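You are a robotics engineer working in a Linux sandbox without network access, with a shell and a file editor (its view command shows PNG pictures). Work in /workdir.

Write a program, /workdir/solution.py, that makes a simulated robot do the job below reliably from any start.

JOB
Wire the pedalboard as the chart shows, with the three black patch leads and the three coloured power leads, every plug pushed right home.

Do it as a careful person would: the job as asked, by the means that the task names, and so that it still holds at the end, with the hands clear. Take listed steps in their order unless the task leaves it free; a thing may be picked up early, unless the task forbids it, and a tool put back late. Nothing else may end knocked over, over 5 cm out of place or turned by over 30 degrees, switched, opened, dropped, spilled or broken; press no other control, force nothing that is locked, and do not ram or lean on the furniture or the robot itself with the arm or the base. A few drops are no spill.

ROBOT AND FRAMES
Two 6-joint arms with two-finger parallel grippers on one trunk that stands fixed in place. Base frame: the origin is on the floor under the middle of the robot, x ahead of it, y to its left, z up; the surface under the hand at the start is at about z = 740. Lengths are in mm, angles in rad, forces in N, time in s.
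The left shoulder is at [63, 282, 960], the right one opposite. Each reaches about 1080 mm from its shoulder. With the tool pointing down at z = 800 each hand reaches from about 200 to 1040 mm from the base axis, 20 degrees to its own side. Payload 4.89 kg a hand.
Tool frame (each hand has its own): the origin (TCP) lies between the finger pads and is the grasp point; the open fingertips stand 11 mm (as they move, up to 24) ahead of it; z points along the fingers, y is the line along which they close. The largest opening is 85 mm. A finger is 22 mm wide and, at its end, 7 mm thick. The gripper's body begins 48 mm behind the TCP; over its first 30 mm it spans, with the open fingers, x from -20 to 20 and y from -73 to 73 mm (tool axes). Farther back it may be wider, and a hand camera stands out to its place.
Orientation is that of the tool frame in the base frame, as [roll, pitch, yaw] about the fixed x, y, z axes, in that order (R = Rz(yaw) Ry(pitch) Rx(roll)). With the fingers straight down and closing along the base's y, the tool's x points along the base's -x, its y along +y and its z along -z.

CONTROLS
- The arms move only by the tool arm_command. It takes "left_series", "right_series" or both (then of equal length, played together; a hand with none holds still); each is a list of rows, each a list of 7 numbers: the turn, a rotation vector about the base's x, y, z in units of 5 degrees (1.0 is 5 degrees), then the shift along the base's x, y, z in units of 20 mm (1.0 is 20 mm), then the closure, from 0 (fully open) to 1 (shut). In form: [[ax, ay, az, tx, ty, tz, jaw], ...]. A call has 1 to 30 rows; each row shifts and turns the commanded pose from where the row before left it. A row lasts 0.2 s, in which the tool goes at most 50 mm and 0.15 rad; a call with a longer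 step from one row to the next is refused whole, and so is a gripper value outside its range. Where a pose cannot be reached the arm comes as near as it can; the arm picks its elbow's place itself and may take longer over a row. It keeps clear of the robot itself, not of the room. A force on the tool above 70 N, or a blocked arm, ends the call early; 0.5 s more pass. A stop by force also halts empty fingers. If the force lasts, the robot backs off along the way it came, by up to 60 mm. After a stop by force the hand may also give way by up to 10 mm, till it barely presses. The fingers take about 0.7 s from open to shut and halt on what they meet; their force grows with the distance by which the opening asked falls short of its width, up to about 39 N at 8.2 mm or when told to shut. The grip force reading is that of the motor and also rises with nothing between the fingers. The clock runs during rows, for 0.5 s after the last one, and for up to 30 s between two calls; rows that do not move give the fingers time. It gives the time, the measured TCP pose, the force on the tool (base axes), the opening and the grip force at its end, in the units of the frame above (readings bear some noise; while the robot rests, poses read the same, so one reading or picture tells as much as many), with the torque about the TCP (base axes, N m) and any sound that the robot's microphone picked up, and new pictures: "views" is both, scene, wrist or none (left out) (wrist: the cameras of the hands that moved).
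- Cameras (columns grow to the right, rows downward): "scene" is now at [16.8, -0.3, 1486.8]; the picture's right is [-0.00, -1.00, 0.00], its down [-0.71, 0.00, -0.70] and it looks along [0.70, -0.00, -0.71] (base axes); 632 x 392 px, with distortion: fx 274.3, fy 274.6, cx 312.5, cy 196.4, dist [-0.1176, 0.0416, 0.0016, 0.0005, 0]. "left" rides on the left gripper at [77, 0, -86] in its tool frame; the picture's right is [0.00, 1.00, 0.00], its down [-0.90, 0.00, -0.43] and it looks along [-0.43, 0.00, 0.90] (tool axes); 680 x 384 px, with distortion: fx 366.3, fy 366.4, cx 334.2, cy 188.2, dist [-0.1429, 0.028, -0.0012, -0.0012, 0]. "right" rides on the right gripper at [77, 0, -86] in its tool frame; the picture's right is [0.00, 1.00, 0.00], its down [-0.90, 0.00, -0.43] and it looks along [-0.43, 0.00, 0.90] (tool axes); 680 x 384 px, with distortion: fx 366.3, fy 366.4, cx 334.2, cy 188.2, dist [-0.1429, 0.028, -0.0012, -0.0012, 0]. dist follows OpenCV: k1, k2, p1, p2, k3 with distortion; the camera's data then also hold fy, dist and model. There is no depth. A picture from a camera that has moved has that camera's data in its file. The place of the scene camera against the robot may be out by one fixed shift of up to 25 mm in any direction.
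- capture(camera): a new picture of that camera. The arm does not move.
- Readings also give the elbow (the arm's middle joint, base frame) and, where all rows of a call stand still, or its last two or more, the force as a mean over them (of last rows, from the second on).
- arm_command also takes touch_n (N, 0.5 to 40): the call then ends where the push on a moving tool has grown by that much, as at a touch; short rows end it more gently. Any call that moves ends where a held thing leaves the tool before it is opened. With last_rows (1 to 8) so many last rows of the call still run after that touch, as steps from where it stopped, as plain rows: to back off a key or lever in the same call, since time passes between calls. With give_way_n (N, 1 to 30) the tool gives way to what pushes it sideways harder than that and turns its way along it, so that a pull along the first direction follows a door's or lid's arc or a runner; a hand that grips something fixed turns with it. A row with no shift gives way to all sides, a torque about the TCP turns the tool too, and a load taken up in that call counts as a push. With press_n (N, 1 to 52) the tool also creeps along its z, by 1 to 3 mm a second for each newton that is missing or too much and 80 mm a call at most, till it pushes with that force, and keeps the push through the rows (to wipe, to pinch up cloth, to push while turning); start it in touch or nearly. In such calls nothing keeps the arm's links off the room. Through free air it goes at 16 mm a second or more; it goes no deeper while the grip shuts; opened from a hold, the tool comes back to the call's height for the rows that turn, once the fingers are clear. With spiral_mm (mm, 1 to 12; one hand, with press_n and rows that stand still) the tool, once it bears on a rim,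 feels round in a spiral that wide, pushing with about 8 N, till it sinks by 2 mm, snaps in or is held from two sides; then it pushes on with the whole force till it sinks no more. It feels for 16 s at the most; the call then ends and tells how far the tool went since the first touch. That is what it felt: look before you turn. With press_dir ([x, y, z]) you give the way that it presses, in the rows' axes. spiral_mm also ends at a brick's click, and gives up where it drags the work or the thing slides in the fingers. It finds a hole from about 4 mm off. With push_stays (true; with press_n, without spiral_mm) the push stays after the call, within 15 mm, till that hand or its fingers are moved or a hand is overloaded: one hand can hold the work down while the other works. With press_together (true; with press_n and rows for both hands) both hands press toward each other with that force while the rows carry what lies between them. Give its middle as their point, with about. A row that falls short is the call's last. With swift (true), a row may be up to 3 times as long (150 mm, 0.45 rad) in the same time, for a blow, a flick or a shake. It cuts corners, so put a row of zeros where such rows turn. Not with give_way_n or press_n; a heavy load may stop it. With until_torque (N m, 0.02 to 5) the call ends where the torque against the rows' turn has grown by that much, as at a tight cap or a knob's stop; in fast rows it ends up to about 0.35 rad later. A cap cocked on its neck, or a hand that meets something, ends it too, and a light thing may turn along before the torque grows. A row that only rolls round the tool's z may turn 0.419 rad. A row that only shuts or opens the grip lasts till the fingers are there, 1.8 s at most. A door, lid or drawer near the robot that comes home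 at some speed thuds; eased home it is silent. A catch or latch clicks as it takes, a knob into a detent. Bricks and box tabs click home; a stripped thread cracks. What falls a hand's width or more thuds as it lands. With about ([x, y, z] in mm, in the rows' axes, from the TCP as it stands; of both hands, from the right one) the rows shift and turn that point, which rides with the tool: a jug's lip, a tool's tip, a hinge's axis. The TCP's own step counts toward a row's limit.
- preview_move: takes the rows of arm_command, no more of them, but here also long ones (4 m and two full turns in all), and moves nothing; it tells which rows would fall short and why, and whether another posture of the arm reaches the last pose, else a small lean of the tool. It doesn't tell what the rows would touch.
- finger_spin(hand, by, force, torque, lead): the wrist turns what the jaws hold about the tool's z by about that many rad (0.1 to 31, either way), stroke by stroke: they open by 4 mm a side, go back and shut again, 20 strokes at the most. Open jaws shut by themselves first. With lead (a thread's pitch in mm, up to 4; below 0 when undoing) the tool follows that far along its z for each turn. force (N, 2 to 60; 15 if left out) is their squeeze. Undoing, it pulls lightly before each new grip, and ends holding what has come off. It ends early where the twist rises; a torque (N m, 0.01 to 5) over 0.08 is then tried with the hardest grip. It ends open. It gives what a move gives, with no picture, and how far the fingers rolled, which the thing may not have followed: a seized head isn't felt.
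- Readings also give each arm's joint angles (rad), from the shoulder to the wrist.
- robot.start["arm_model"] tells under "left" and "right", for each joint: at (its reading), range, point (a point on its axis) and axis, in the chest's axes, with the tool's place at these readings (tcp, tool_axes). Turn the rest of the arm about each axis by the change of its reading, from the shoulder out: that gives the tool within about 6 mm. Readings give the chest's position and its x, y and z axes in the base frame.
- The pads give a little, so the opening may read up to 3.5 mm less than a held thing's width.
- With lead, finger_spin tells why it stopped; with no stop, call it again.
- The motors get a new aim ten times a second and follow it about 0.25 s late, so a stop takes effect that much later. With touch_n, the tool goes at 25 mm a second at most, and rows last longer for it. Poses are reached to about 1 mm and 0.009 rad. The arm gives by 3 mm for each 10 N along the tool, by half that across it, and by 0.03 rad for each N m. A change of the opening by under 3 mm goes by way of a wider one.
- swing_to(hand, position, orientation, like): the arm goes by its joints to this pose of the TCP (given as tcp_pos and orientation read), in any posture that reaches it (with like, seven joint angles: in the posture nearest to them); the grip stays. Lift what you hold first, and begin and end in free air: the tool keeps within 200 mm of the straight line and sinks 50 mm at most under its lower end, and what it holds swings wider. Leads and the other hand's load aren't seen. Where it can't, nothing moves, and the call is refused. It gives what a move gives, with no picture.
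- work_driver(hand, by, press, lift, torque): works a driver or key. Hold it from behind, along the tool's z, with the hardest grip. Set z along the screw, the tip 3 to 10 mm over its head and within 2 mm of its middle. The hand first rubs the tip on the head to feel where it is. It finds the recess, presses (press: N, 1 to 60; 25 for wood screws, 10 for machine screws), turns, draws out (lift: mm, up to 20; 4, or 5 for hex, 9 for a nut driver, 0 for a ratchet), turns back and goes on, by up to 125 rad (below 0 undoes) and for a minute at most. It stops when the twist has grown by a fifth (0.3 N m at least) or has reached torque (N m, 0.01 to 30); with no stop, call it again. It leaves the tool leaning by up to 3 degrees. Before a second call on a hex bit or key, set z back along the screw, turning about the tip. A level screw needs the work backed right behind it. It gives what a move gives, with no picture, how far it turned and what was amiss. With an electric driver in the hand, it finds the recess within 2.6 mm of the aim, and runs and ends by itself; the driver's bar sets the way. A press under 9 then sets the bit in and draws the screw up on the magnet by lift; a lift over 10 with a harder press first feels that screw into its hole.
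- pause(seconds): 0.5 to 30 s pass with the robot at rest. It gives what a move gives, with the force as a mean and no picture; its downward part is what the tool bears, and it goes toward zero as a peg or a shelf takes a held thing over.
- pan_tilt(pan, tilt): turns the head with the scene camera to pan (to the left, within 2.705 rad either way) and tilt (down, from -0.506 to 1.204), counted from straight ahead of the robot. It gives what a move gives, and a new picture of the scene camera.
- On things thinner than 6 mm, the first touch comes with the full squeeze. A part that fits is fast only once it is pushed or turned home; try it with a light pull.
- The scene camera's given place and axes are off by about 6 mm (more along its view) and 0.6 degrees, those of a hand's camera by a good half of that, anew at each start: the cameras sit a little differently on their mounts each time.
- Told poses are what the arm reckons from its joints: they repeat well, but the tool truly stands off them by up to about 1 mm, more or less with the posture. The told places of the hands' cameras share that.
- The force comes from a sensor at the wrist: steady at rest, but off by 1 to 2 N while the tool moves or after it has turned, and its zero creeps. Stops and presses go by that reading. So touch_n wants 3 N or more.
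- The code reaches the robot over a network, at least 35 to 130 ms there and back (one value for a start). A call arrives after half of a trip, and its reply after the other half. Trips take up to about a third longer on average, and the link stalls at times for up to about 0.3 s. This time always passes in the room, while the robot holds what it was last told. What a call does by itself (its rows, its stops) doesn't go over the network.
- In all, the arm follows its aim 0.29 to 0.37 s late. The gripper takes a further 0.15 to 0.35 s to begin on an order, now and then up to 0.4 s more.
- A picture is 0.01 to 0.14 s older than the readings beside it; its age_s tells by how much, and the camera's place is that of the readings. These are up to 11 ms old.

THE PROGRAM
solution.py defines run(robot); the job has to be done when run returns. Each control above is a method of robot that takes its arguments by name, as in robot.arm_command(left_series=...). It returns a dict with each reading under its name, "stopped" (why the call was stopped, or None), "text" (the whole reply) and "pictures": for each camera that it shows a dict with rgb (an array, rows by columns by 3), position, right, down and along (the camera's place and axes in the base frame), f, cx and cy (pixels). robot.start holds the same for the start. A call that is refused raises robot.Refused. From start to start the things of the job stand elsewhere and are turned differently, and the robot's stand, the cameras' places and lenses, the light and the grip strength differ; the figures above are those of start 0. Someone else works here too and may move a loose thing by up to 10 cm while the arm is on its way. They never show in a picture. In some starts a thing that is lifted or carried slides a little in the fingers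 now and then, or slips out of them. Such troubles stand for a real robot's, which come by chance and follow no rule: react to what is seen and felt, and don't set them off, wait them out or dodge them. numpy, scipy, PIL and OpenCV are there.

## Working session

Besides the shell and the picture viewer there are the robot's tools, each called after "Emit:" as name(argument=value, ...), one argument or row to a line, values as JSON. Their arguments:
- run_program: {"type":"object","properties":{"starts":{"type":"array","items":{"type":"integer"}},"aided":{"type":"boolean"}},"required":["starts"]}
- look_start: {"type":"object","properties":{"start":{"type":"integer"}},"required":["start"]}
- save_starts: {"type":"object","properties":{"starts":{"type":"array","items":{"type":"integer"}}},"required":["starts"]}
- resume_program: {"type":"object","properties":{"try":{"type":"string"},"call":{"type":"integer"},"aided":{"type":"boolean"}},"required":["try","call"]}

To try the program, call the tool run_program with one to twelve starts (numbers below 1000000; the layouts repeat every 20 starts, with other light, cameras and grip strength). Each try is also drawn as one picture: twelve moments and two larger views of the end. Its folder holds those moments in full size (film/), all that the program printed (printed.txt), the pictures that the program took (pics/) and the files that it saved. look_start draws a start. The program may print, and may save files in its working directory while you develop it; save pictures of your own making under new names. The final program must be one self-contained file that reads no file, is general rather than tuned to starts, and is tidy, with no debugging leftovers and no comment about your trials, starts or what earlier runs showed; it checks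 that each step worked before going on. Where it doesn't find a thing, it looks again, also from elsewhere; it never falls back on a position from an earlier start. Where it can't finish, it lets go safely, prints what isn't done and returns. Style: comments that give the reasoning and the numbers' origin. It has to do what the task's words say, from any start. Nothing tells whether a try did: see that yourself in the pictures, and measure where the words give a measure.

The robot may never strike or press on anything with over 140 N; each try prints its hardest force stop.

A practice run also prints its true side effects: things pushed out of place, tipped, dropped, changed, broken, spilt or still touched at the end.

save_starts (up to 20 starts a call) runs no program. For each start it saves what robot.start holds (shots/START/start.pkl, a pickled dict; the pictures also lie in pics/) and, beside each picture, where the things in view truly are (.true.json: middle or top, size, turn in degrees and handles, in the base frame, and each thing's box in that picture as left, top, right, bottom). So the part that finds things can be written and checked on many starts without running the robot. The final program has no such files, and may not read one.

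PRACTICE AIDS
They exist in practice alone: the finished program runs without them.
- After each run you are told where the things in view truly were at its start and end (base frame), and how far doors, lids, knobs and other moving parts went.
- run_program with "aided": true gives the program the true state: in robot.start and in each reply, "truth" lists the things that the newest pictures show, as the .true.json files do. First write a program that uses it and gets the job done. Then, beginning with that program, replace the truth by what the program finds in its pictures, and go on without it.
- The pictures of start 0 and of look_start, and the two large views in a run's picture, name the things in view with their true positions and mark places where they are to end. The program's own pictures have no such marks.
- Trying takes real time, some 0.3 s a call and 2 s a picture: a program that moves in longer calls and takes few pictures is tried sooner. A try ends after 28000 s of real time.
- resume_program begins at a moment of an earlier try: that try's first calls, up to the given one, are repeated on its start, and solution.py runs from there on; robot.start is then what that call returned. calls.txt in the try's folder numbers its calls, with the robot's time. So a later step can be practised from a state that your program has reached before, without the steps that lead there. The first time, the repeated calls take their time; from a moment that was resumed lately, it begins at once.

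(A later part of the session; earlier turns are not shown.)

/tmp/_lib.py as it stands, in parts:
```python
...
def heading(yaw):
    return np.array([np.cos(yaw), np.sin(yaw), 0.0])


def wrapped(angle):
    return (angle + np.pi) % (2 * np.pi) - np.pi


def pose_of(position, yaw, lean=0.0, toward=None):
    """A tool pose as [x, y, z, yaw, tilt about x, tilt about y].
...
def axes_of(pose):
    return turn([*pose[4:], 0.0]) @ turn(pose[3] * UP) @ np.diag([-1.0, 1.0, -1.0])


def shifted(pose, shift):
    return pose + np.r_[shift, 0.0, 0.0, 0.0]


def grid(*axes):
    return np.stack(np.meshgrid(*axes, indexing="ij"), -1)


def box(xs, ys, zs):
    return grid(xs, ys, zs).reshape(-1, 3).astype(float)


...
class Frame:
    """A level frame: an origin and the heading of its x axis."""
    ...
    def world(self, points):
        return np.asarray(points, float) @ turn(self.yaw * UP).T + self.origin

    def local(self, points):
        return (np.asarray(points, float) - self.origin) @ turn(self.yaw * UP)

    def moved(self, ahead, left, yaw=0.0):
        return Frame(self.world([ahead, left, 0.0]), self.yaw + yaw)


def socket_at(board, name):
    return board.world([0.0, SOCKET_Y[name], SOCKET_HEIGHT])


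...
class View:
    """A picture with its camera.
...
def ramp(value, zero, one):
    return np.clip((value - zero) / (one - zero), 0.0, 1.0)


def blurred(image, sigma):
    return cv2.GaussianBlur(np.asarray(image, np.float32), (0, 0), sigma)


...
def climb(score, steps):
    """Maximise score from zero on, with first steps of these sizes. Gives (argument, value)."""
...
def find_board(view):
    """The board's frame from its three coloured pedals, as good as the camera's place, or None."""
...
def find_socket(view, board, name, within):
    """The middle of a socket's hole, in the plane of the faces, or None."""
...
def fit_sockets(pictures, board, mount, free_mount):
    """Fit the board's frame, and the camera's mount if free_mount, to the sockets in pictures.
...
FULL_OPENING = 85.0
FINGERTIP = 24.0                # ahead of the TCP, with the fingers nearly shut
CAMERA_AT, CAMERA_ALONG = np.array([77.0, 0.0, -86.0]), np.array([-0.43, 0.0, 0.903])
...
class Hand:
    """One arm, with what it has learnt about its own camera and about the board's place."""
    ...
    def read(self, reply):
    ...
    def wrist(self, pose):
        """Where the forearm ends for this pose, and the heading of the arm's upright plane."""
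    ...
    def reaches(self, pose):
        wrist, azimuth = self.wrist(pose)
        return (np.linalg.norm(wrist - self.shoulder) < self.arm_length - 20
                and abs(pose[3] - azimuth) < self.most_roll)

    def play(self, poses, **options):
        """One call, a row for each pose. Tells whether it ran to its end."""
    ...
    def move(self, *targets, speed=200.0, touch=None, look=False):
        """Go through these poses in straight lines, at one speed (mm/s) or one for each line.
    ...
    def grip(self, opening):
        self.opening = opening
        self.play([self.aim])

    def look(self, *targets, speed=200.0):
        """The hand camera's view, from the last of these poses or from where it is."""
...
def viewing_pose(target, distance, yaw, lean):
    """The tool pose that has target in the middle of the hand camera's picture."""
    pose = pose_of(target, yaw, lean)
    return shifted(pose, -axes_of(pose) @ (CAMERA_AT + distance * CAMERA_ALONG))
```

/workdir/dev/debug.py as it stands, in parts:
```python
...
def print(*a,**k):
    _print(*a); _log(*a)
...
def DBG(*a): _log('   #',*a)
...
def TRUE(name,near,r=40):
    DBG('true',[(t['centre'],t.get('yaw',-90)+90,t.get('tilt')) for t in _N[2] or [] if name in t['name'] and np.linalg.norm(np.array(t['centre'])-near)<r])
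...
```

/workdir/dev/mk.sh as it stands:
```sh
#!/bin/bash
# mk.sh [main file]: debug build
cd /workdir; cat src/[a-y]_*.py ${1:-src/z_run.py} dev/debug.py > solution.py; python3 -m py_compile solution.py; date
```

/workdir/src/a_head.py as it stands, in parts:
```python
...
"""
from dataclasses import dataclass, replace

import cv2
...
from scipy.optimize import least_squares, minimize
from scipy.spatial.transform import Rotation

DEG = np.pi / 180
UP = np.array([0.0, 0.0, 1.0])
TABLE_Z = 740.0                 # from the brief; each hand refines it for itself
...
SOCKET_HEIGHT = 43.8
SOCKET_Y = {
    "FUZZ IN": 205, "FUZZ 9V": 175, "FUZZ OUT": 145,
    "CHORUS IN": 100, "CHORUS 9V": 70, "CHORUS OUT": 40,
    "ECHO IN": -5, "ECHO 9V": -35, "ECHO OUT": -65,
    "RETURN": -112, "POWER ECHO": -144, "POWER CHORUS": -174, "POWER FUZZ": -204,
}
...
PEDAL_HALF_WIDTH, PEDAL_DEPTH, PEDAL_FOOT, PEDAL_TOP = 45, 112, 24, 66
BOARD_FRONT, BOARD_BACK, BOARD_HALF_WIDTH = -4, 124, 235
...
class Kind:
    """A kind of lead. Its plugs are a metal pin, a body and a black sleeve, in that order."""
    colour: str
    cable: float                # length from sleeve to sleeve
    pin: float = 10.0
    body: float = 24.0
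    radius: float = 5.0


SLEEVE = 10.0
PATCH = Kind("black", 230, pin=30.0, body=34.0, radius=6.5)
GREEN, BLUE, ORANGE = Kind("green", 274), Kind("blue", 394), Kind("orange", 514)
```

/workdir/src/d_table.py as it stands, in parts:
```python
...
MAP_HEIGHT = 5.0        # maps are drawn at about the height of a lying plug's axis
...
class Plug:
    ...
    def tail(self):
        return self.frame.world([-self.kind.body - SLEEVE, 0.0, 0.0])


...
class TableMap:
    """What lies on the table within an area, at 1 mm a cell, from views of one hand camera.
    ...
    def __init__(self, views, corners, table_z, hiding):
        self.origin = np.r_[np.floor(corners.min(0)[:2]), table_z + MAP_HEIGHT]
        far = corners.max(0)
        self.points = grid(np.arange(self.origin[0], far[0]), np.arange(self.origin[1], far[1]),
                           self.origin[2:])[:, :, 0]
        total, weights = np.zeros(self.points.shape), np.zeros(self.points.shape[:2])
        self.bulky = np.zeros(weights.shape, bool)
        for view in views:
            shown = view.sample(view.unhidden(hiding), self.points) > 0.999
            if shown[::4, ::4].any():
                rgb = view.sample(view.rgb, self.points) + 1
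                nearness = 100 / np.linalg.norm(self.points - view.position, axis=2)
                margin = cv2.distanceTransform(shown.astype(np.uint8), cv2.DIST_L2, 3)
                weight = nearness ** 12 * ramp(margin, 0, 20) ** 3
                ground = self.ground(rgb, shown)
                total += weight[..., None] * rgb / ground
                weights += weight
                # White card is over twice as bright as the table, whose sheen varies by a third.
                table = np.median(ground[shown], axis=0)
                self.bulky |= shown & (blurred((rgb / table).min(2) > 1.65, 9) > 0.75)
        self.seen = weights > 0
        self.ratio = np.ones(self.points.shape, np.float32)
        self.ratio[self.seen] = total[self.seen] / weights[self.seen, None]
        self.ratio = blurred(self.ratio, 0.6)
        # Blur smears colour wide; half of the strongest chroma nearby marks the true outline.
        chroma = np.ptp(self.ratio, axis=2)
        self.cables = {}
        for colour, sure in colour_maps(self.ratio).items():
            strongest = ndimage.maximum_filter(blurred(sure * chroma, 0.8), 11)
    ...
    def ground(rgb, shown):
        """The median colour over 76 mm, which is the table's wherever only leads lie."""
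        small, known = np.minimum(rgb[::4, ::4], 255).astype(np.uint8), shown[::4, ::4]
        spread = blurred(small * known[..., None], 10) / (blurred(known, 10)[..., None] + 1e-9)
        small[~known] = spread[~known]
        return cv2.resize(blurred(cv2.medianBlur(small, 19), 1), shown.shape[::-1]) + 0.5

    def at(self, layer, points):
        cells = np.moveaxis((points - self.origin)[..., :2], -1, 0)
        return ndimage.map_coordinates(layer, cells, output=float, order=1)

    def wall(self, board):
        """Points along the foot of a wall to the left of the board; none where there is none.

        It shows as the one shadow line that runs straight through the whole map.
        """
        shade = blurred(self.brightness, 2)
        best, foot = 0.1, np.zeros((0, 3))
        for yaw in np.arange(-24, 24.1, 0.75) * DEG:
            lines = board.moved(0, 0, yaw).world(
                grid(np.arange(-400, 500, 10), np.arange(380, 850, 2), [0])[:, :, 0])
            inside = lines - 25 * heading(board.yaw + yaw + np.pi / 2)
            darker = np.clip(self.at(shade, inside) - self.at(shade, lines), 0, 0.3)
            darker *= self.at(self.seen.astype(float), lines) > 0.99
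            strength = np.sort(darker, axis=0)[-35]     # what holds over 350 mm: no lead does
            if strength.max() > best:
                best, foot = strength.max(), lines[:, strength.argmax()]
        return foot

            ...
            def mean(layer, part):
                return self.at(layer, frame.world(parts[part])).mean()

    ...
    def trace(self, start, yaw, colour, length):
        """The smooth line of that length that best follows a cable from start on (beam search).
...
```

View /workdir/v/a.png

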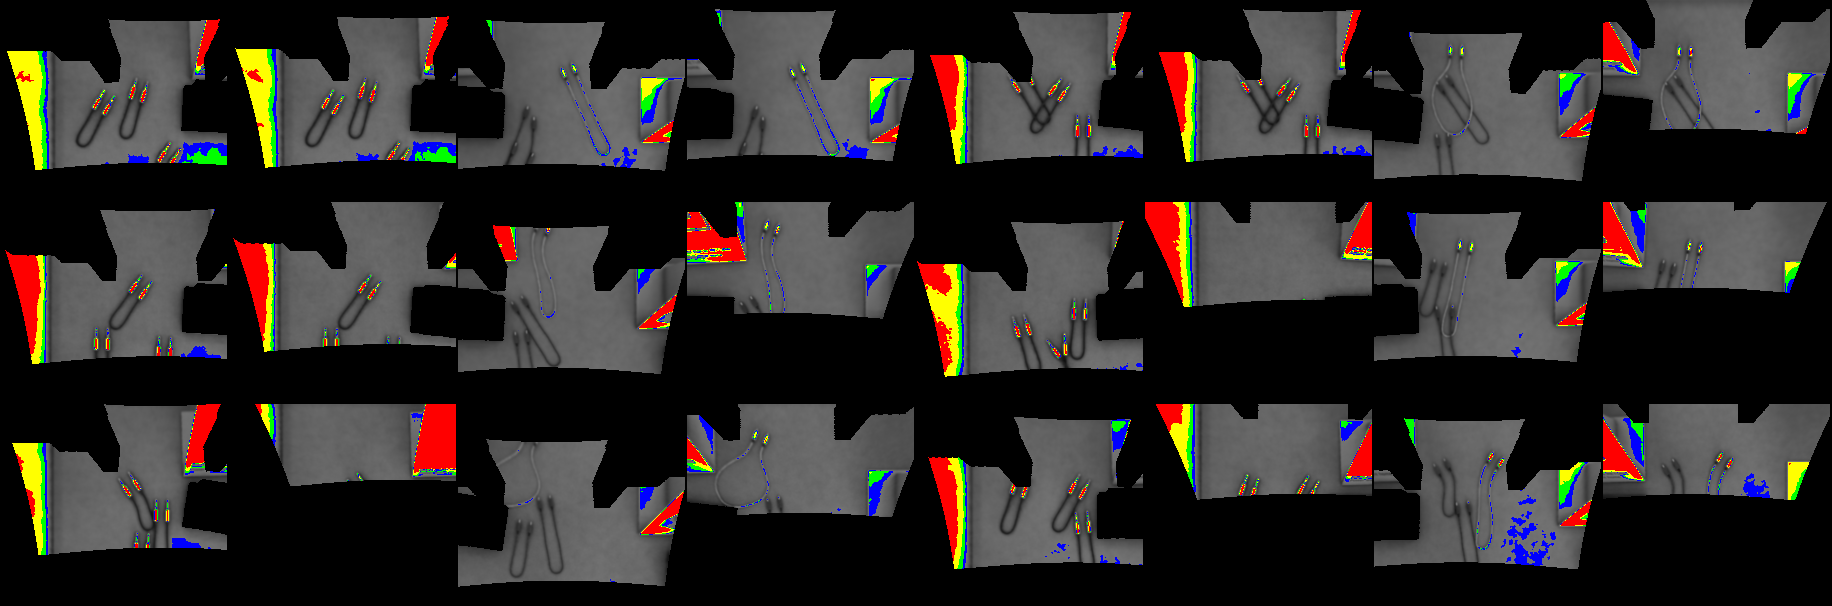

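```bash
cd /workdir; python3 - <<'EOF'
s=open('src/d_table.py').read()
old=s[s.index("                # White card"):s.index("        self.seen = ")]
new='''                red = blurred(rgb[..., 0], 2)       # the table's own sheen stays under 1.3
                self.pale |= shown & (red > 1.35 * np.median(red[shown]))
'''
s=s.replace(old,new).replace("self.bulky = np.zeros","self.pale = np.zeros")
s=s.replace('''                ground = self.ground(rgb, shown)
                total += weight[..., None] * rgb / ground
''','''                total += weight[..., None] * rgb / self.ground(rgb, shown)
''')
s=s.replace('''    def wall(self, board):''','''    def cards(self):
        """Points on pale things too large to be plugs: the standing charts."""
        labels, _ = ndimage.label(ndimage.binary_opening(self.pale, iterations=2))
        large = (np.bincount(labels.ravel()) > 2000)[labels] & (labels > 0)
        return self.points[::6, ::6][large[::6, ::6]]

    def crowding(self, frame, radius):
        """The area (mm2) of other things where the fingers would come down beside frame."""
        along, aside = np.arange(-12, 12.1), np.arange(2.5, 18)
        weight = np.where(aside < 11, 1.0, 0.15)    # a finger's thicker back starts 4 mm up
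        unsure = np.maximum(self.taken, ~self.seen)
        return sum((ramp(self.at(unsure, frame.world(grid(along, side * (radius + aside), [0]))),
                         0.4, 0.9)[..., 0] * weight).sum() for side in (1, -1))

    def wall(self, board):''')
open('src/d_table.py','w').write(s)
s=open('src/a_head.py').read()
s=s.replace("from scipy.spatial.transform","from scipy.spatial import cKDTree\nfrom scipy.spatial.transform").replace(", replace\n","\n")
s+='''
# The chart: "Black patch leads: OUT to the next IN, the last to RETURN. Power leads go by
# colour." Each lead goes to its farther socket first, so that its other plug trails onto bare
# table; the short loops are laid before the long ones that pass over them.
WIRING = [
    (PATCH, "RETURN", "ECHO OUT"), (PATCH, "ECHO IN", "CHORUS OUT"),
    (PATCH, "CHORUS IN", "FUZZ OUT"), (GREEN, "ECHO 9V", "POWER ECHO"),
    (BLUE, "CHORUS 9V", "POWER CHORUS"), (ORANGE, "FUZZ 9V", "POWER FUZZ"),
]
'''
s=s.replace('''    radius: float = 5.0
''','''    radius: float = 5.0
    grip: float = 15.5          # behind the body's front: keeps the 22 mm fingers off the pedal
''').replace("radius=6.5)","radius=6.5, grip=19.0)")
open('src/a_head.py','w').write(s)
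EOF
cat > src/f_job.py <<'EOF'


# ---------------------------------------------------------------- the job

CARRY = 60.0            # fingertips over the table: clears the plugs that are in, which reach 51
LANE = -190.0           # leads are led along this x, outside the patch loops, which reach -160
PARKED = {"left": pose_of([450, 320, 1080], 0.0), "right": pose_of([450, -400, 1080], 0.0)}


class Setback(Exception):
    """A step didn't work; it is tried again after a fresh look."""


class Wiring:
    def __init__(self, robot):
        self.robot = robot
        self.hands = {side: Hand(robot, side) for side in PARKED}
        self.hand = self.hands["right"]
        self.plugged = {}                                       # socket: kind of its lead
        self.tall = {side: np.zeros((0, 3)) for side in PARKED}     # points under tall things

    @property
    def board(self):
        return self.hand.board

    def above(self, x, y, height=CARRY, yaw=None):
        """The upright pose with the fingertips at this place in the board's frame."""
        return pose_of(self.board.world([x, y, height + FINGERTIP]),
                       self.board.yaw if yaw is None else yaw)

    def raised(self, height=CARRY):
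        """The present pose, with the fingertips at least that high."""
        pose = self.hand.aim.copy()
        table = self.board.origin[2] if self.board else TABLE_Z
        pose[2] = max(pose[2], table + height + FINGERTIP)
        return pose

    # ------------------------------------------------------------ getting to know the place

    def use(self, side):
        """Work with this hand from now on, the other one being out of its way."""
        if self.hand.side != side:
            self.park()
            self.hand = self.hands[side]
            self.locate_board()

    def park(self):
        self.hand.move(self.raised(130), PARKED[self.hand.side])

    def glimpse_board(self):
        """The board's rough place from the head camera, which looks round if need be."""
        pan, tilt = self.robot.start["head pan, tilt"]
        for aside, lower in ((0, 0), (0.3, 0.1), (-0.3, 0.1), (0, -0.2)):
            reply = self.robot.pan_tilt(pan=pan + aside, tilt=tilt + lower)
            board = find_board(View(reply["pictures"]["scene"]))
            if board:
                return board
        raise Setback("the pedalboard isn't in sight")

    def locate_board(self):
        """Fit the board's place and the hand camera's mount to views from several directions."""
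        hand = self.hand
        self.park()
        rough = self.glimpse_board()
        hand.opening = 20.0
        board = find_board(hand.look(viewing_pose(rough.world([110, 70, 60]), 400, rough.yaw,
                                                  20 * DEG)))
        if board is None:
            raise Setback("the hand camera doesn't find the pedalboard")
        pictures, mount = [], hand.mount
        # Turns about two axes tell a shift of the camera from a shift of the board.
        for y, yaw, lean in ((100, 0, 45), (40, 45, 35), (0, 0, 8), (-20, -45, 35), (-100, 0, 45)):
            pose = viewing_pose(board.world([0, y, SOCKET_HEIGHT + 15]), 190,
                                board.yaw + yaw * DEG, lean * DEG)
            pictures.append(hand.look(pose).picture)
            fitted = fit_sockets(pictures, board, mount, True)
            if fitted is None:
                raise Setback("the views of the sockets don't agree")
            board, mount = fitted
        hand.board, hand.mount = board, mount

    def hiding(self):
        """Boxes round the board and the plugs in it, which hide the table."""
        parts = [box([BOARD_FRONT, BOARD_BACK], [-BOARD_HALF_WIDTH, BOARD_HALF_WIDTH],
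                     [0, PEDAL_FOOT]),
                 box([0, PEDAL_DEPTH + 4], [-224, 224], [PEDAL_FOOT, PEDAL_TOP + 2])]
        for name, kind in self.plugged.items():
            parts.append(box([-kind.body - 4, 0], [-8, 8], [-8, 8])
                         + [0, SOCKET_Y[name], SOCKET_HEIGHT])
        return [self.board.world(part) for part in parts]

    def survey(self, spots, height=370):
        """A map of the table round these spots (x, y in the board's frame), from high views."""
        hand, board = self.hand, self.board
        if hand.aim[2] < self.raised()[2] - 1:
            hand.move(self.raised())
        hand.opening = FULL_OPENING
        views, targets = [], board.world([[x, y, 0] for x, y in spots])
        for target in targets:
            # The fingers hide the picture's far third, so aim beyond the spot; lean as reach needs.
            for lean in np.arange(-12, 30, 4) * DEG:
                pose = viewing_pose(target + [0.19 * height, 0, 0], height, 0.0, lean)
                pose[1] = np.clip(pose[1], PARKED["right"][1], PARKED["left"][1])
                if hand.reaches(pose):
                    break
            views.append(hand.look(self.raised(130), pose))
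        corners = np.vstack([targets - [220, 400, 0], targets + [220, 400, 0]])
        return TableMap(views, corners, board.origin[2], self.hiding())

    def survey_side(self, again):
        """The table beside the board on this hand's side, and the tall things there."""
        side, board = self.hand.side, self.board
        y = (330 if side == "left" else -380) - 60 * (again % 2) * self.hand.outward
        table = self.survey([(x + 40 * (again % 3), y) for x in (-180, 20, 220)])
        # A chart leans back over its foot, which is 190 mm deep and may be hidden.
        tall = [table.cards() + behind * heading(board.yaw) for behind in (0, 60, 120, 180)]
        if side == "left":
            tall.append(table.wall(board))
        tall = np.vstack(tall)
        x, y, _ = board.local(tall).T
        self.tall[side] = tall[(x > BOARD_BACK) | (abs(y) > 450)]
        return table

    # ------------------------------------------------------------ picking up

    def has_room(self, pose):
        """Whether the arm reaches this pose and keeps off the board, the charts and the wall."""
        hand, axes = self.hand, axes_of(pose)
        if not (hand.reaches(pose) and hand.reaches(shifted(pose, CARRY * UP))):
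            return False
        # The nearly shut gripper's outline: height over the fingertips, half length, half width.
        outline = np.vstack([box([-x, 0, x], [-y, 0, y], [FINGERTIP - height]) for height, x, y in (
            (0, 11, 17), (5, 11, 24), (28, 14, 30), (36, 14, 44), (55, 20, 58), (72, 20, 66))])
        x, y, z = self.board.local(outline @ axes.T + pose[:3]).T
        over = (x > BOARD_FRONT - 4) & (x < BOARD_BACK + 4)
        if (over & (abs(y) < np.where(z < PEDAL_FOOT + 4, BOARD_HALF_WIDTH + 4, 228))
                & (z < PEDAL_TOP + 6)).any():
            return False
        # The gripper's body, the camera and the forearm's end, each with its radius and 10 mm more.
        parts = [(pose[:3] - 60 * axes[:, 2], 78), (pose[:3] + axes @ CAMERA_AT, 50),
                 (hand.wrist(pose)[0], 72)]
        tall = np.vstack(list(self.tall.values()))[:, :2]
        return all((np.linalg.norm(tall - middle[:2], axis=1) > radius).all()
                   for middle, radius in parts)

    def grip_pose(self, frame, yaws, tilts):
        """The least tilted pose that has room, with the fingertips at frame's origin, or None."""
        for tilt in tilts:
            for yaw in yaws:
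                for toward in (yaw + np.pi / 2, yaw - np.pi / 2):
                    pose = pose_of(frame.origin, yaw, tilt * DEG, toward)
                    pose = shifted(pose, -(FINGERTIP - MAP_HEIGHT) * axes_of(pose)[:, 2])
                    if self.has_room(pose):
                        return pose
        return None

    def plug_pose(self, plug):
        frame = plug.frame.moved(-plug.kind.grip, 0)
        yaw = wrapped(frame.yaw)
        # The wrist lacks 20 degrees of a full turn; shutting fingers turn a plug that little.
        yaws = [yaw + whole + slack * DEG for slack in (0, -6, 6, -11, 11)
                for whole in (0, -2 * np.pi * np.sign(yaw)) if not slack or abs(yaw) > 2]
        return self.grip_pose(frame, yaws, (0, 3, 6, 10, 15, 20))

    def close_look(self, pose):
        """A map of what lies under pose, from where the fingertips just don't hide it."""
        hand = self.hand
        hover = shifted(pose, -45 * axes_of(pose)[:, 2])
        over = hover.copy()
        over[2] = max(hover[2], min(hand.aim[2], hover[2] + 80))
        view = hand.look(over, hover)
        corners = pose[:3] + box([-90, 90], [-90, 90], [0])
        return TableMap([view], corners, self.board.origin[2], self.hiding())

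    def pinch(self, pose):
        """Feel down to the table and shut the fingers. Gives how far over it they stopped."""
        hand, down = self.hand, axes_of(pose)[:, 2]
        hand.move(shifted(pose, -20 * down), speed=100)
        hand.move(shifted(pose, -8 * down), shifted(pose, 4 * down), speed=[25, 8], touch=4)
        height = hand.position[2] - pose[2]
        hand.grip(0.0)
        DBG('pinch', height, hand.width)
        return height

    def pick(self, plug):
        """Grip the plug's body. Tells whether it lies deep enough in the fingers to be pushed."""
        hand, kind = self.hand, plug.kind
        hand.opening = 2 * kind.radius + 6.5
        table = self.close_look(self.plug_pose(plug))
        same = [seen for seen in table.plugs(kind)
                if np.linalg.norm(seen.frame.origin - plug.frame.origin) < 10
                and abs(wrapped(seen.frame.yaw - plug.frame.yaw)) < 20 * DEG]
        pose = self.plug_pose(same[0]) if same else None
        if pose is None:
            raise Setback("the plug is no longer where it was seen")
        DBG('pick', same[0].frame.origin, same[0].frame.origin - plug.frame.origin, round(same[0].frame.yaw / DEG), round(same[0].score, 2), table.crowding(same[0].frame.moved(-kind.grip, 0), kind.radius)); TRUE('plug', pose[:3])
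        height = self.pinch(pose)
        if hand.width < 3:
            raise Setback("the fingers shut on nothing")
        return height < 2.5 and abs(hand.width - 2 * kind.radius) < 1.5

    def set_down(self, pose):
        """Carry what is held to over pose, lower it onto the table and let go."""
        hand = self.hand
        low = pose.copy()
        low[2] = self.board.origin[2] + FINGERTIP
        hand.move(self.raised(), pose, shifted(low, 15 * UP), speed=100)
        hand.move(shifted(low, 0.5 * UP), speed=15, touch=4)
        self.let_go()

    def let_go(self):
        self.hand.grip(self.hand.width + 5)
        self.hand.move(self.raised(), speed=100)

    def drag_cable(self, table, line, colour, best, goal):
        """Grip a cable at a free place near index best of its line; take it to goal(place)."""
        hand = self.hand

        def pose_at(frame):
            yaw = wrapped(2 * frame.yaw) / 2
            return self.grip_pose(frame, (yaw, yaw - np.pi * np.sign(yaw)), (0, 4, 8))

        frames = {index: Frame(line[index], np.arctan2(*(line[index + 2] - line[index - 2])[1::-1]))
                  for index in range(3, len(line) - 3)}
        stretch = box(np.arange(-10, 10.1), [0], [0])
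        free = [index for index, frame in frames.items()
                if table.at(table.cables[colour], frame.world(stretch)).mean() > 0.6
                and table.crowding(frame, 4) < 8 and pose_at(frame) is not None]
        if not free:
            raise Setback(f"no free stretch of the {colour} cable is within reach")
        frame = frames[min(free, key=lambda index: abs(index - best))]
        hand.opening = 14.0
        near = self.close_look(pose_at(frame))
        layer = blurred(near.cables[colour], 2)
        change, score = climb(lambda x: near.at(layer, frame.moved(0, *x).world(stretch)).mean(),
                              [2, 8 * DEG])
        frame = frame.moved(0, *change)
        pose = pose_at(frame)
        DBG('cable', frame.origin, change, score)
        if score < 0.35 or abs(change[0]) > 8 or pose is None:
            raise Setback("the cable is no longer where it was seen")
        self.pinch(pose)
        self.set_down(self.above(*goal(self.board.local(frame.origin)), yaw=pose[3]))

    def clear_spot(self, table, anchor):
        """A bare place before the board, near the hand and within a plugged lead's reach."""
        board = self.board
        spots = box(np.arange(-240, -130, 10), np.arange(-360, 341, 10), [0])
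        free = cv2.distanceTransform((table.seen & (table.taken < 0.5)).astype(np.uint8),
                                     cv2.DIST_L2, 3)
        cost = (np.linalg.norm(spots - board.local(self.hand.position), axis=1)
                + 12 * np.maximum(0, 55 - table.at(free, board.world(spots))))
        if anchor:
            kind = self.plugged[anchor]
            span = np.linalg.norm(spots - [-kind.body - SLEEVE, SOCKET_Y[anchor], 0], axis=1)
            cost += 100 * np.maximum(0, span - 0.8 * kind.cable)
        return spots[cost.argmin(), :2]

    def choose(self, table, plugs, near):
        """Of these plugs the one that is best to grip, or None if there is no room at any."""
        options = []
        for plug in plugs:
            pose = self.plug_pose(plug)
            crowding = table.crowding(plug.frame.moved(-plug.kind.grip, 0), plug.kind.radius)
            DBG('option', self.board.local(plug.frame.origin)[:2], round(wrapped(plug.frame.yaw - self.board.yaw) / DEG), round(plug.score, 2), round(crowding), None if pose is None else round(np.linalg.norm(pose[4:]) / DEG))
            if pose is not None:
                way = np.linalg.norm(plug.frame.origin - near)
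                options.append((way + 6 * crowding + 15 * np.linalg.norm(pose[4:]) / DEG, plug))
        return min(options, key=lambda option: option[0])[1] if options else None

    def line_of(self, table, plug):
        return table.trace(plug.tail(), plug.frame.yaw + np.pi, plug.kind.colour, plug.kind.cable)

    def take_first(self, kind, again):
        """Get one plug of a loose lead into the fingers. False if the lead was only moved."""
        board, outward = self.board, self.hand.outward
        table = self.survey_side(again)
        plugs = table.plugs(kind)
        if not plugs:
            raise Setback(f"no {kind.colour} plug is in sight")
        plug = self.choose(table, plugs, board.world([LANE, 0, 0]))
        farthest = max(board.local(seen.frame.origin)[0] for seen in plugs)
        if plug is None or (kind is not PATCH and farthest > 70):
            line = self.line_of(table, plug or plugs[0])
            self.drag_cable(table, line, kind.colour, len(line) // 2,
                            lambda place: (max(place[0] - farthest - 40, -250), outward * 350))
            return False
        if self.pick(plug):
            return True
        self.set_down(self.above(*self.clear_spot(table, None)))
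        return False

    def take_second(self, kind, anchor, again):
        """Get the loose plug of the lead in socket anchor into the fingers."""
        board = self.board
        y = np.clip(SOCKET_Y[anchor] + self.hand.outward * 0.5 * kind.cable, -200, 200)
        table = self.survey([(-230, y), (-70, y)])
        end = board.world([-kind.body - SLEEVE, SOCKET_Y[anchor], 0])
        plugs = [plug for plug in table.plugs(kind)
                 if np.linalg.norm(plug.tail() - end) < kind.cable + 10]
        if not plugs:
            raise Setback(f"the other {kind.colour} plug isn't in sight")
        plug = min(plugs, key=lambda plug: np.linalg.norm(self.line_of(table, plug)[-1] - end))
        if self.choose(table, [plug], end) is None:
            raise Setback("no room")
        if self.pick(plug):
            return True
        self.set_down(self.above(*self.clear_spot(table, anchor)))
        return False

    # ------------------------------------------------------------ plugging in

    def plug_in(self, kind, socket, anchor):
        hand, board = self.hand, self.board
        x, y, _ = board.local(hand.position)
        hand.look(self.raised(), speed=100); TRUE('plug', hand.position)
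        way = []
        if anchor is None and x > LANE + 60 and abs(y) > 200:
            way.append(self.above(LANE, np.sign(y) * 330, yaw=hand.aim[3]))
        standoff = -(kind.grip + kind.pin + 8)
        way.append(self.above(LANE if anchor is None else standoff - 30, SOCKET_Y[socket]))
        level = SOCKET_HEIGHT - kind.radius
        way += [self.above(standoff - 5, SOCKET_Y[socket]), self.above(standoff, SOCKET_Y[socket], level)]
        view = hand.look(*way, speed=120); TRUE('plug', hand.position)
        hole = find_socket(view, board, socket, 4)
        DBG('hole', None if hole is None else board.local(hole) - [0, SOCKET_Y[socket], SOCKET_HEIGHT])
        hand.move(self.above(standoff + 14, SOCKET_Y[socket], level), speed=10, touch=5)
        DBG('gap', board.local(hand.position)[0] + kind.grip)
        hand.play([hand.aim] * 10, press_n=22, press_dir=heading(board.yaw).tolist())
        DBG('gap', board.local(hand.position)[0] + kind.grip)
        hand.look(); TRUE('plug', hand.position)
        hand.move(shifted(hand.aim, -1.5 * heading(board.yaw)))
        hand.grip(2 * kind.radius + 5)
        hand.look(self.raised(90)); TRUE('plug', socket_at(board, socket))
        self.plugged[socket] = kind
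EOF
cat > src/z_run.py <<'EOF'


def run(robot):
    job = Wiring(robot)
    for kind, first, second in WIRING:
        job.use("left" if kind is PATCH else "right")
        for socket, anchor in ((first, None), (second, first)):
            DBG('=====', socket)
            for again in range(4):
                try:
                    if job.take_second(kind, anchor, again) if anchor else job.take_first(kind, again):
                        job.plug_in(kind, socket, anchor)
                        break
                except Setback as setback:
                    print(socket, setback)
                    job.let_go()
            else:
                return
    job.survey([(-100, 0)])
    job.park()
EOF
dev/mk.sh
```

```text
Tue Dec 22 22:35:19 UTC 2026
```

Emit:
run_program(
  starts=[2,7,12,4],
  aided=true,
)

```text
start 2: the program ran to its end; ended at 83 s after 33 calls; force stops 0; side effects: none; picture: runs/008_start2/film.png
truly, at the start (base frame, mm): black patch lead middle [675.0, 247.0, 744.0]; patch plug middle [763.0, 279.0, 746.0], turned -80.0 degrees; patch plug middle [769.0, 245.0, 746.0], turned -80.0 degrees; black patch lead middle [633.0, 330.0, 744.0]; patch plug middle [725.0, 347.0, 746.0], turned -90.0 degrees; patch plug middle [725.0, 313.0, 746.0], turned -90.0 degrees; black patch lead middle [720.0, 415.0, 744.0]; patch plug middle [813.0, 430.0, 746.0], turned -92.0 degrees; patch plug middle [812.0, 396.0, 746.0], turned -91.0 degrees; green power lead middle [619.0, -291.0, 743.0]; green power plug middle [707.0, -310.0, 745.0], turned -113.0 degrees; green power plug middle [693.0, -342.0, 745.0], turned -113.0 degrees; blue power lead middle [720.0, -369.0, 742.0]; blue power plug middle [838.0,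 -341.0, 745.0], turned -91.0 degrees; blue power plug middle [837.0, -375.0, 745.0], turned -91.0 degrees; orange power lead middle [622.0, -468.0, 742.0]
truly, at the end (base frame, mm): black patch lead middle [675.0, 247.0, 744.0]; patch plug middle [763.0, 279.0, 746.0], turned -80.0 degrees; patch plug middle [769.0, 245.0, 746.0], turned -80.0 degrees; black patch lead middle [633.0, 330.0, 744.0]; patch plug middle [725.0, 347.0, 746.0], turned -90.0 degrees; patch plug middle [725.0, 313.0, 746.0], turned -90.0 degrees; black patch lead middle [720.0, 415.0, 744.0]; green power lead middle [619.0, -291.0, 743.0]; green power plug middle [707.0, -310.0, 745.0], turned -113.0 degrees; green power plug middle [693.0, -342.0, 745.0], turned -113.0 degrees; blue power lead middle [720.0, -369.0, 742.0]; blue power plug middle [838.0, -341.0, 745.0], turned -91.0 degrees; blue power plug middle [837.0, -375.0, 745.0], turned -91.0 degrees; orange power lead middle [622.0, -468.0, 742.0]; orange power plug middle [769.0, -442.0, 745.0], turned -86.0 degrees; orange power plug middle [772.0, -475.0, 745.0], turned -86.0 degrees
RETURN the plug is no longer where it was seen
RETURN the plug is no longer where it was seen
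RETURN the plug is no longer where it was seen
RETURN the plug is no longer where it was seen

start 7: the program ran to its end; ended at 102 s after 43 calls; force stops 0; side effects: none; picture: runs/008_start7/film.png
truly, at the start (base frame, mm): black patch lead middle [720.0, 312.0, 744.0]; patch plug middle [813.0, 327.0, 746.0], turned -91.0 degrees; patch plug middle [812.0, 293.0, 746.0], turned -91.0 degrees; black patch lead middle [842.0, 431.0, 747.0]; patch plug middle [928.0, 394.0, 747.0], turned -125.0 degrees; patch plug middle [912.0, 367.0, 747.0], turned -122.0 degrees; black patch lead middle [868.0, 443.0, 745.0]; patch plug middle [936.0, 510.0, 747.0], turned -56.0 degrees; patch plug middle [960.0, 469.0, 746.0], turned -63.0 degrees; green power lead middle [683.0, -287.0, 743.0]; green power plug middle [769.0, -261.0, 745.0], turned -84.0 degrees; green power plug middle [772.0, -295.0, 745.0], turned -84.0 degrees; blue power lead middle [840.0, -353.0, 742.0]; blue power plug middle [927.0, -271.0, 745.0], turned -55.0 degrees; blue power plug middle [946.0, -298.0, 745.0], turned -55.0 degrees; orange power lead middle [895.0, -306.0, 743.0]
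truly, at the end (base frame, mm): black patch lead middle [630.0, 312.0, 744.0]; patch plug middle [718.0, 360.0, 747.0], turned -72.0 degrees; patch plug middle [723.0, 278.0, 747.0], turned -98.0 degrees; black patch lead middle [842.0, 431.0, 747.0]; patch plug middle [928.0, 394.0, 747.0], turned -125.0 degrees; patch plug middle [912.0, 367.0, 747.0], turned -122.0 degrees; black patch lead middle [868.0, 443.0, 745.0]; patch plug middle [960.0, 469.0, 746.0], turned -63.0 degrees; green power lead middle [683.0, -287.0, 743.0]; green power plug middle [769.0, -261.0, 745.0], turned -84.0 degrees; green power plug middle [772.0, -295.0, 745.0], turned -84.0 degrees; blue power lead middle [840.0, -353.0, 742.0]; blue power plug middle [927.0, -271.0, 745.0], turned -55.0 degrees; blue power plug middle [946.0, -298.0, 745.0], turned -55.0 degrees; orange power lead middle [895.0, -306.0, 743.0]; orange power plug middle [1034.0, -298.0, 745.0], turned -93.0 degrees
RETURN the plug is no longer where it was seen
RETURN the plug is no longer where it was seen

start 12: the program ran to its end; ended at 108 s after 43 calls; force stops 0; side effects: none; picture: runs/008_start12/film.png
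truly, at the start (base frame, mm): black patch lead middle [632.0, 258.0, 744.0]; patch plug middle [726.0, 269.0, 746.0], turned -94.0 degrees; patch plug middle [724.0, 235.0, 746.0], turned -94.0 degrees; black patch lead middle [828.0, 377.0, 744.0]; patch plug middle [913.0, 337.0, 746.0], turned -125.0 degrees; patch plug middle [894.0, 309.0, 746.0], turned -125.0 degrees; black patch lead middle [658.0, 435.0, 744.0]; patch plug middle [751.0, 451.0, 746.0], turned -91.0 degrees; patch plug middle [750.0, 417.0, 746.0], turned -91.0 degrees; green power lead middle [667.0, -340.0, 743.0]; green power plug middle [753.0, -312.0, 745.0], turned -83.0 degrees; green power plug middle [757.0, -346.0, 745.0], turned -83.0 degrees; blue power lead middle [752.0, -387.0, 742.0]; blue power plug middle [844.0, -311.0, 745.0], turned -59.0 degrees; blue power plug middle [862.0, -340.0, 745.0], turned -59.0 degrees; orange power lead middle [937.0, -393.0, 742.0]
truly, at the end (base frame, mm): black patch lead middle [553.0, 178.0, 747.0]; patch plug middle [644.0, 175.0, 747.0], turned -95.0 degrees; patch plug middle [634.0, 218.0, 747.0], turned -59.0 degrees; patch plug middle [894.0, 309.0, 746.0], turned -125.0 degrees; black patch lead middle [471.0, 344.0, 744.0]; patch plug middle [565.0, 361.0, 747.0], turned -88.0 degrees; patch plug middle [561.0, 318.0, 747.0], turned -95.0 degrees; green power lead middle [667.0, -340.0, 743.0]; green power plug middle [753.0, -312.0, 745.0], turned -83.0 degrees; green power plug middle [757.0, -346.0, 745.0], turned -83.0 degrees; blue power lead middle [752.0, -387.0, 742.0]; blue power plug middle [844.0, -311.0, 745.0], turned -59.0 degrees; blue power plug middle [862.0, -340.0, 745.0], turned -59.0 degrees; orange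 power lead middle [937.0, -393.0, 742.0]; pedalboard middle [825.0, -39.0, 779.0], turned -93.0 degrees; burnt valve middle [490.0, -710.0, 796.0], turned -65.0 degrees
RETURN the plug is no longer where it was seen
RETURN the plug is no longer where it was seen

start 4: the program ran to its end; ended at 85 s after 33 calls; force stops 0; side effects: none; picture: runs/008_start4/film.png
truly, at the start (base frame, mm): black patch lead middle [539.0, 227.0, 744.0]; patch plug middle [625.0, 266.0, 746.0], turned -76.0 degrees; patch plug middle [633.0, 233.0, 746.0], turned -76.0 degrees; black patch lead middle [768.0, 364.0, 744.0]; patch plug middle [862.0, 365.0, 746.0], turned -100.0 degrees; patch plug middle [856.0, 332.0, 746.0], turned -100.0 degrees; black patch lead middle [739.0, 499.0, 744.0]; patch plug middle [821.0, 546.0, 746.0], turned -71.0 degrees; patch plug middle [832.0, 513.0, 746.0], turned -71.0 degrees; green power lead middle [570.0, -162.0, 743.0]; green power plug middle [659.0, -161.0, 745.0], turned -100.0 degrees; green power plug middle [653.0, -195.0, 745.0], turned -100.0 degrees; blue power lead middle [678.0, -230.0, 742.0]; blue power plug middle [797.0, -241.0, 745.0], turned -103.0 degrees; blue power plug middle [789.0, -274.0, 745.0], turned -103.0 degrees; orange power lead middle [803.0, -345.0, 742.0]
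truly, at the end (base frame, mm): black patch lead middle [539.0, 227.0, 744.0]; patch plug middle [625.0, 266.0, 746.0], turned -76.0 degrees; patch plug middle [633.0, 233.0, 746.0], turned -76.0 degrees; green power lead middle [570.0, -162.0, 743.0]; green power plug middle [659.0, -161.0, 745.0], turned -100.0 degrees; green power plug middle [653.0, -195.0, 745.0], turned -100.0 degrees; blue power lead middle [678.0, -230.0, 742.0]; blue power plug middle [797.0, -241.0, 745.0], turned -103.0 degrees; blue power plug middle [789.0, -274.0, 745.0], turned -103.0 degrees; orange power lead middle [803.0, -345.0, 742.0]; orange power plug middle [926.0, -259.0, 745.0], turned -62.0 degrees; orange power plug middle [942.0, -289.0, 745.0], turned -62.0 degrees; pedalboard middle [779.0, 56.0, 779.0], turned -91.0 degrees; burnt valve middle [390.0, -610.0, 796.0], turned -65.0 degrees; valve stand middle [390.0, -610.0, 752.0], turned -90.0 degrees; valve middle [520.0, -722.0, 832.0], turned -90.0 degrees
RETURN the plug is no longer where it was seen
RETURN the plug is no longer where it was seen
RETURN the plug is no longer where it was seen
RETURN the plug is no longer where it was seen
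```

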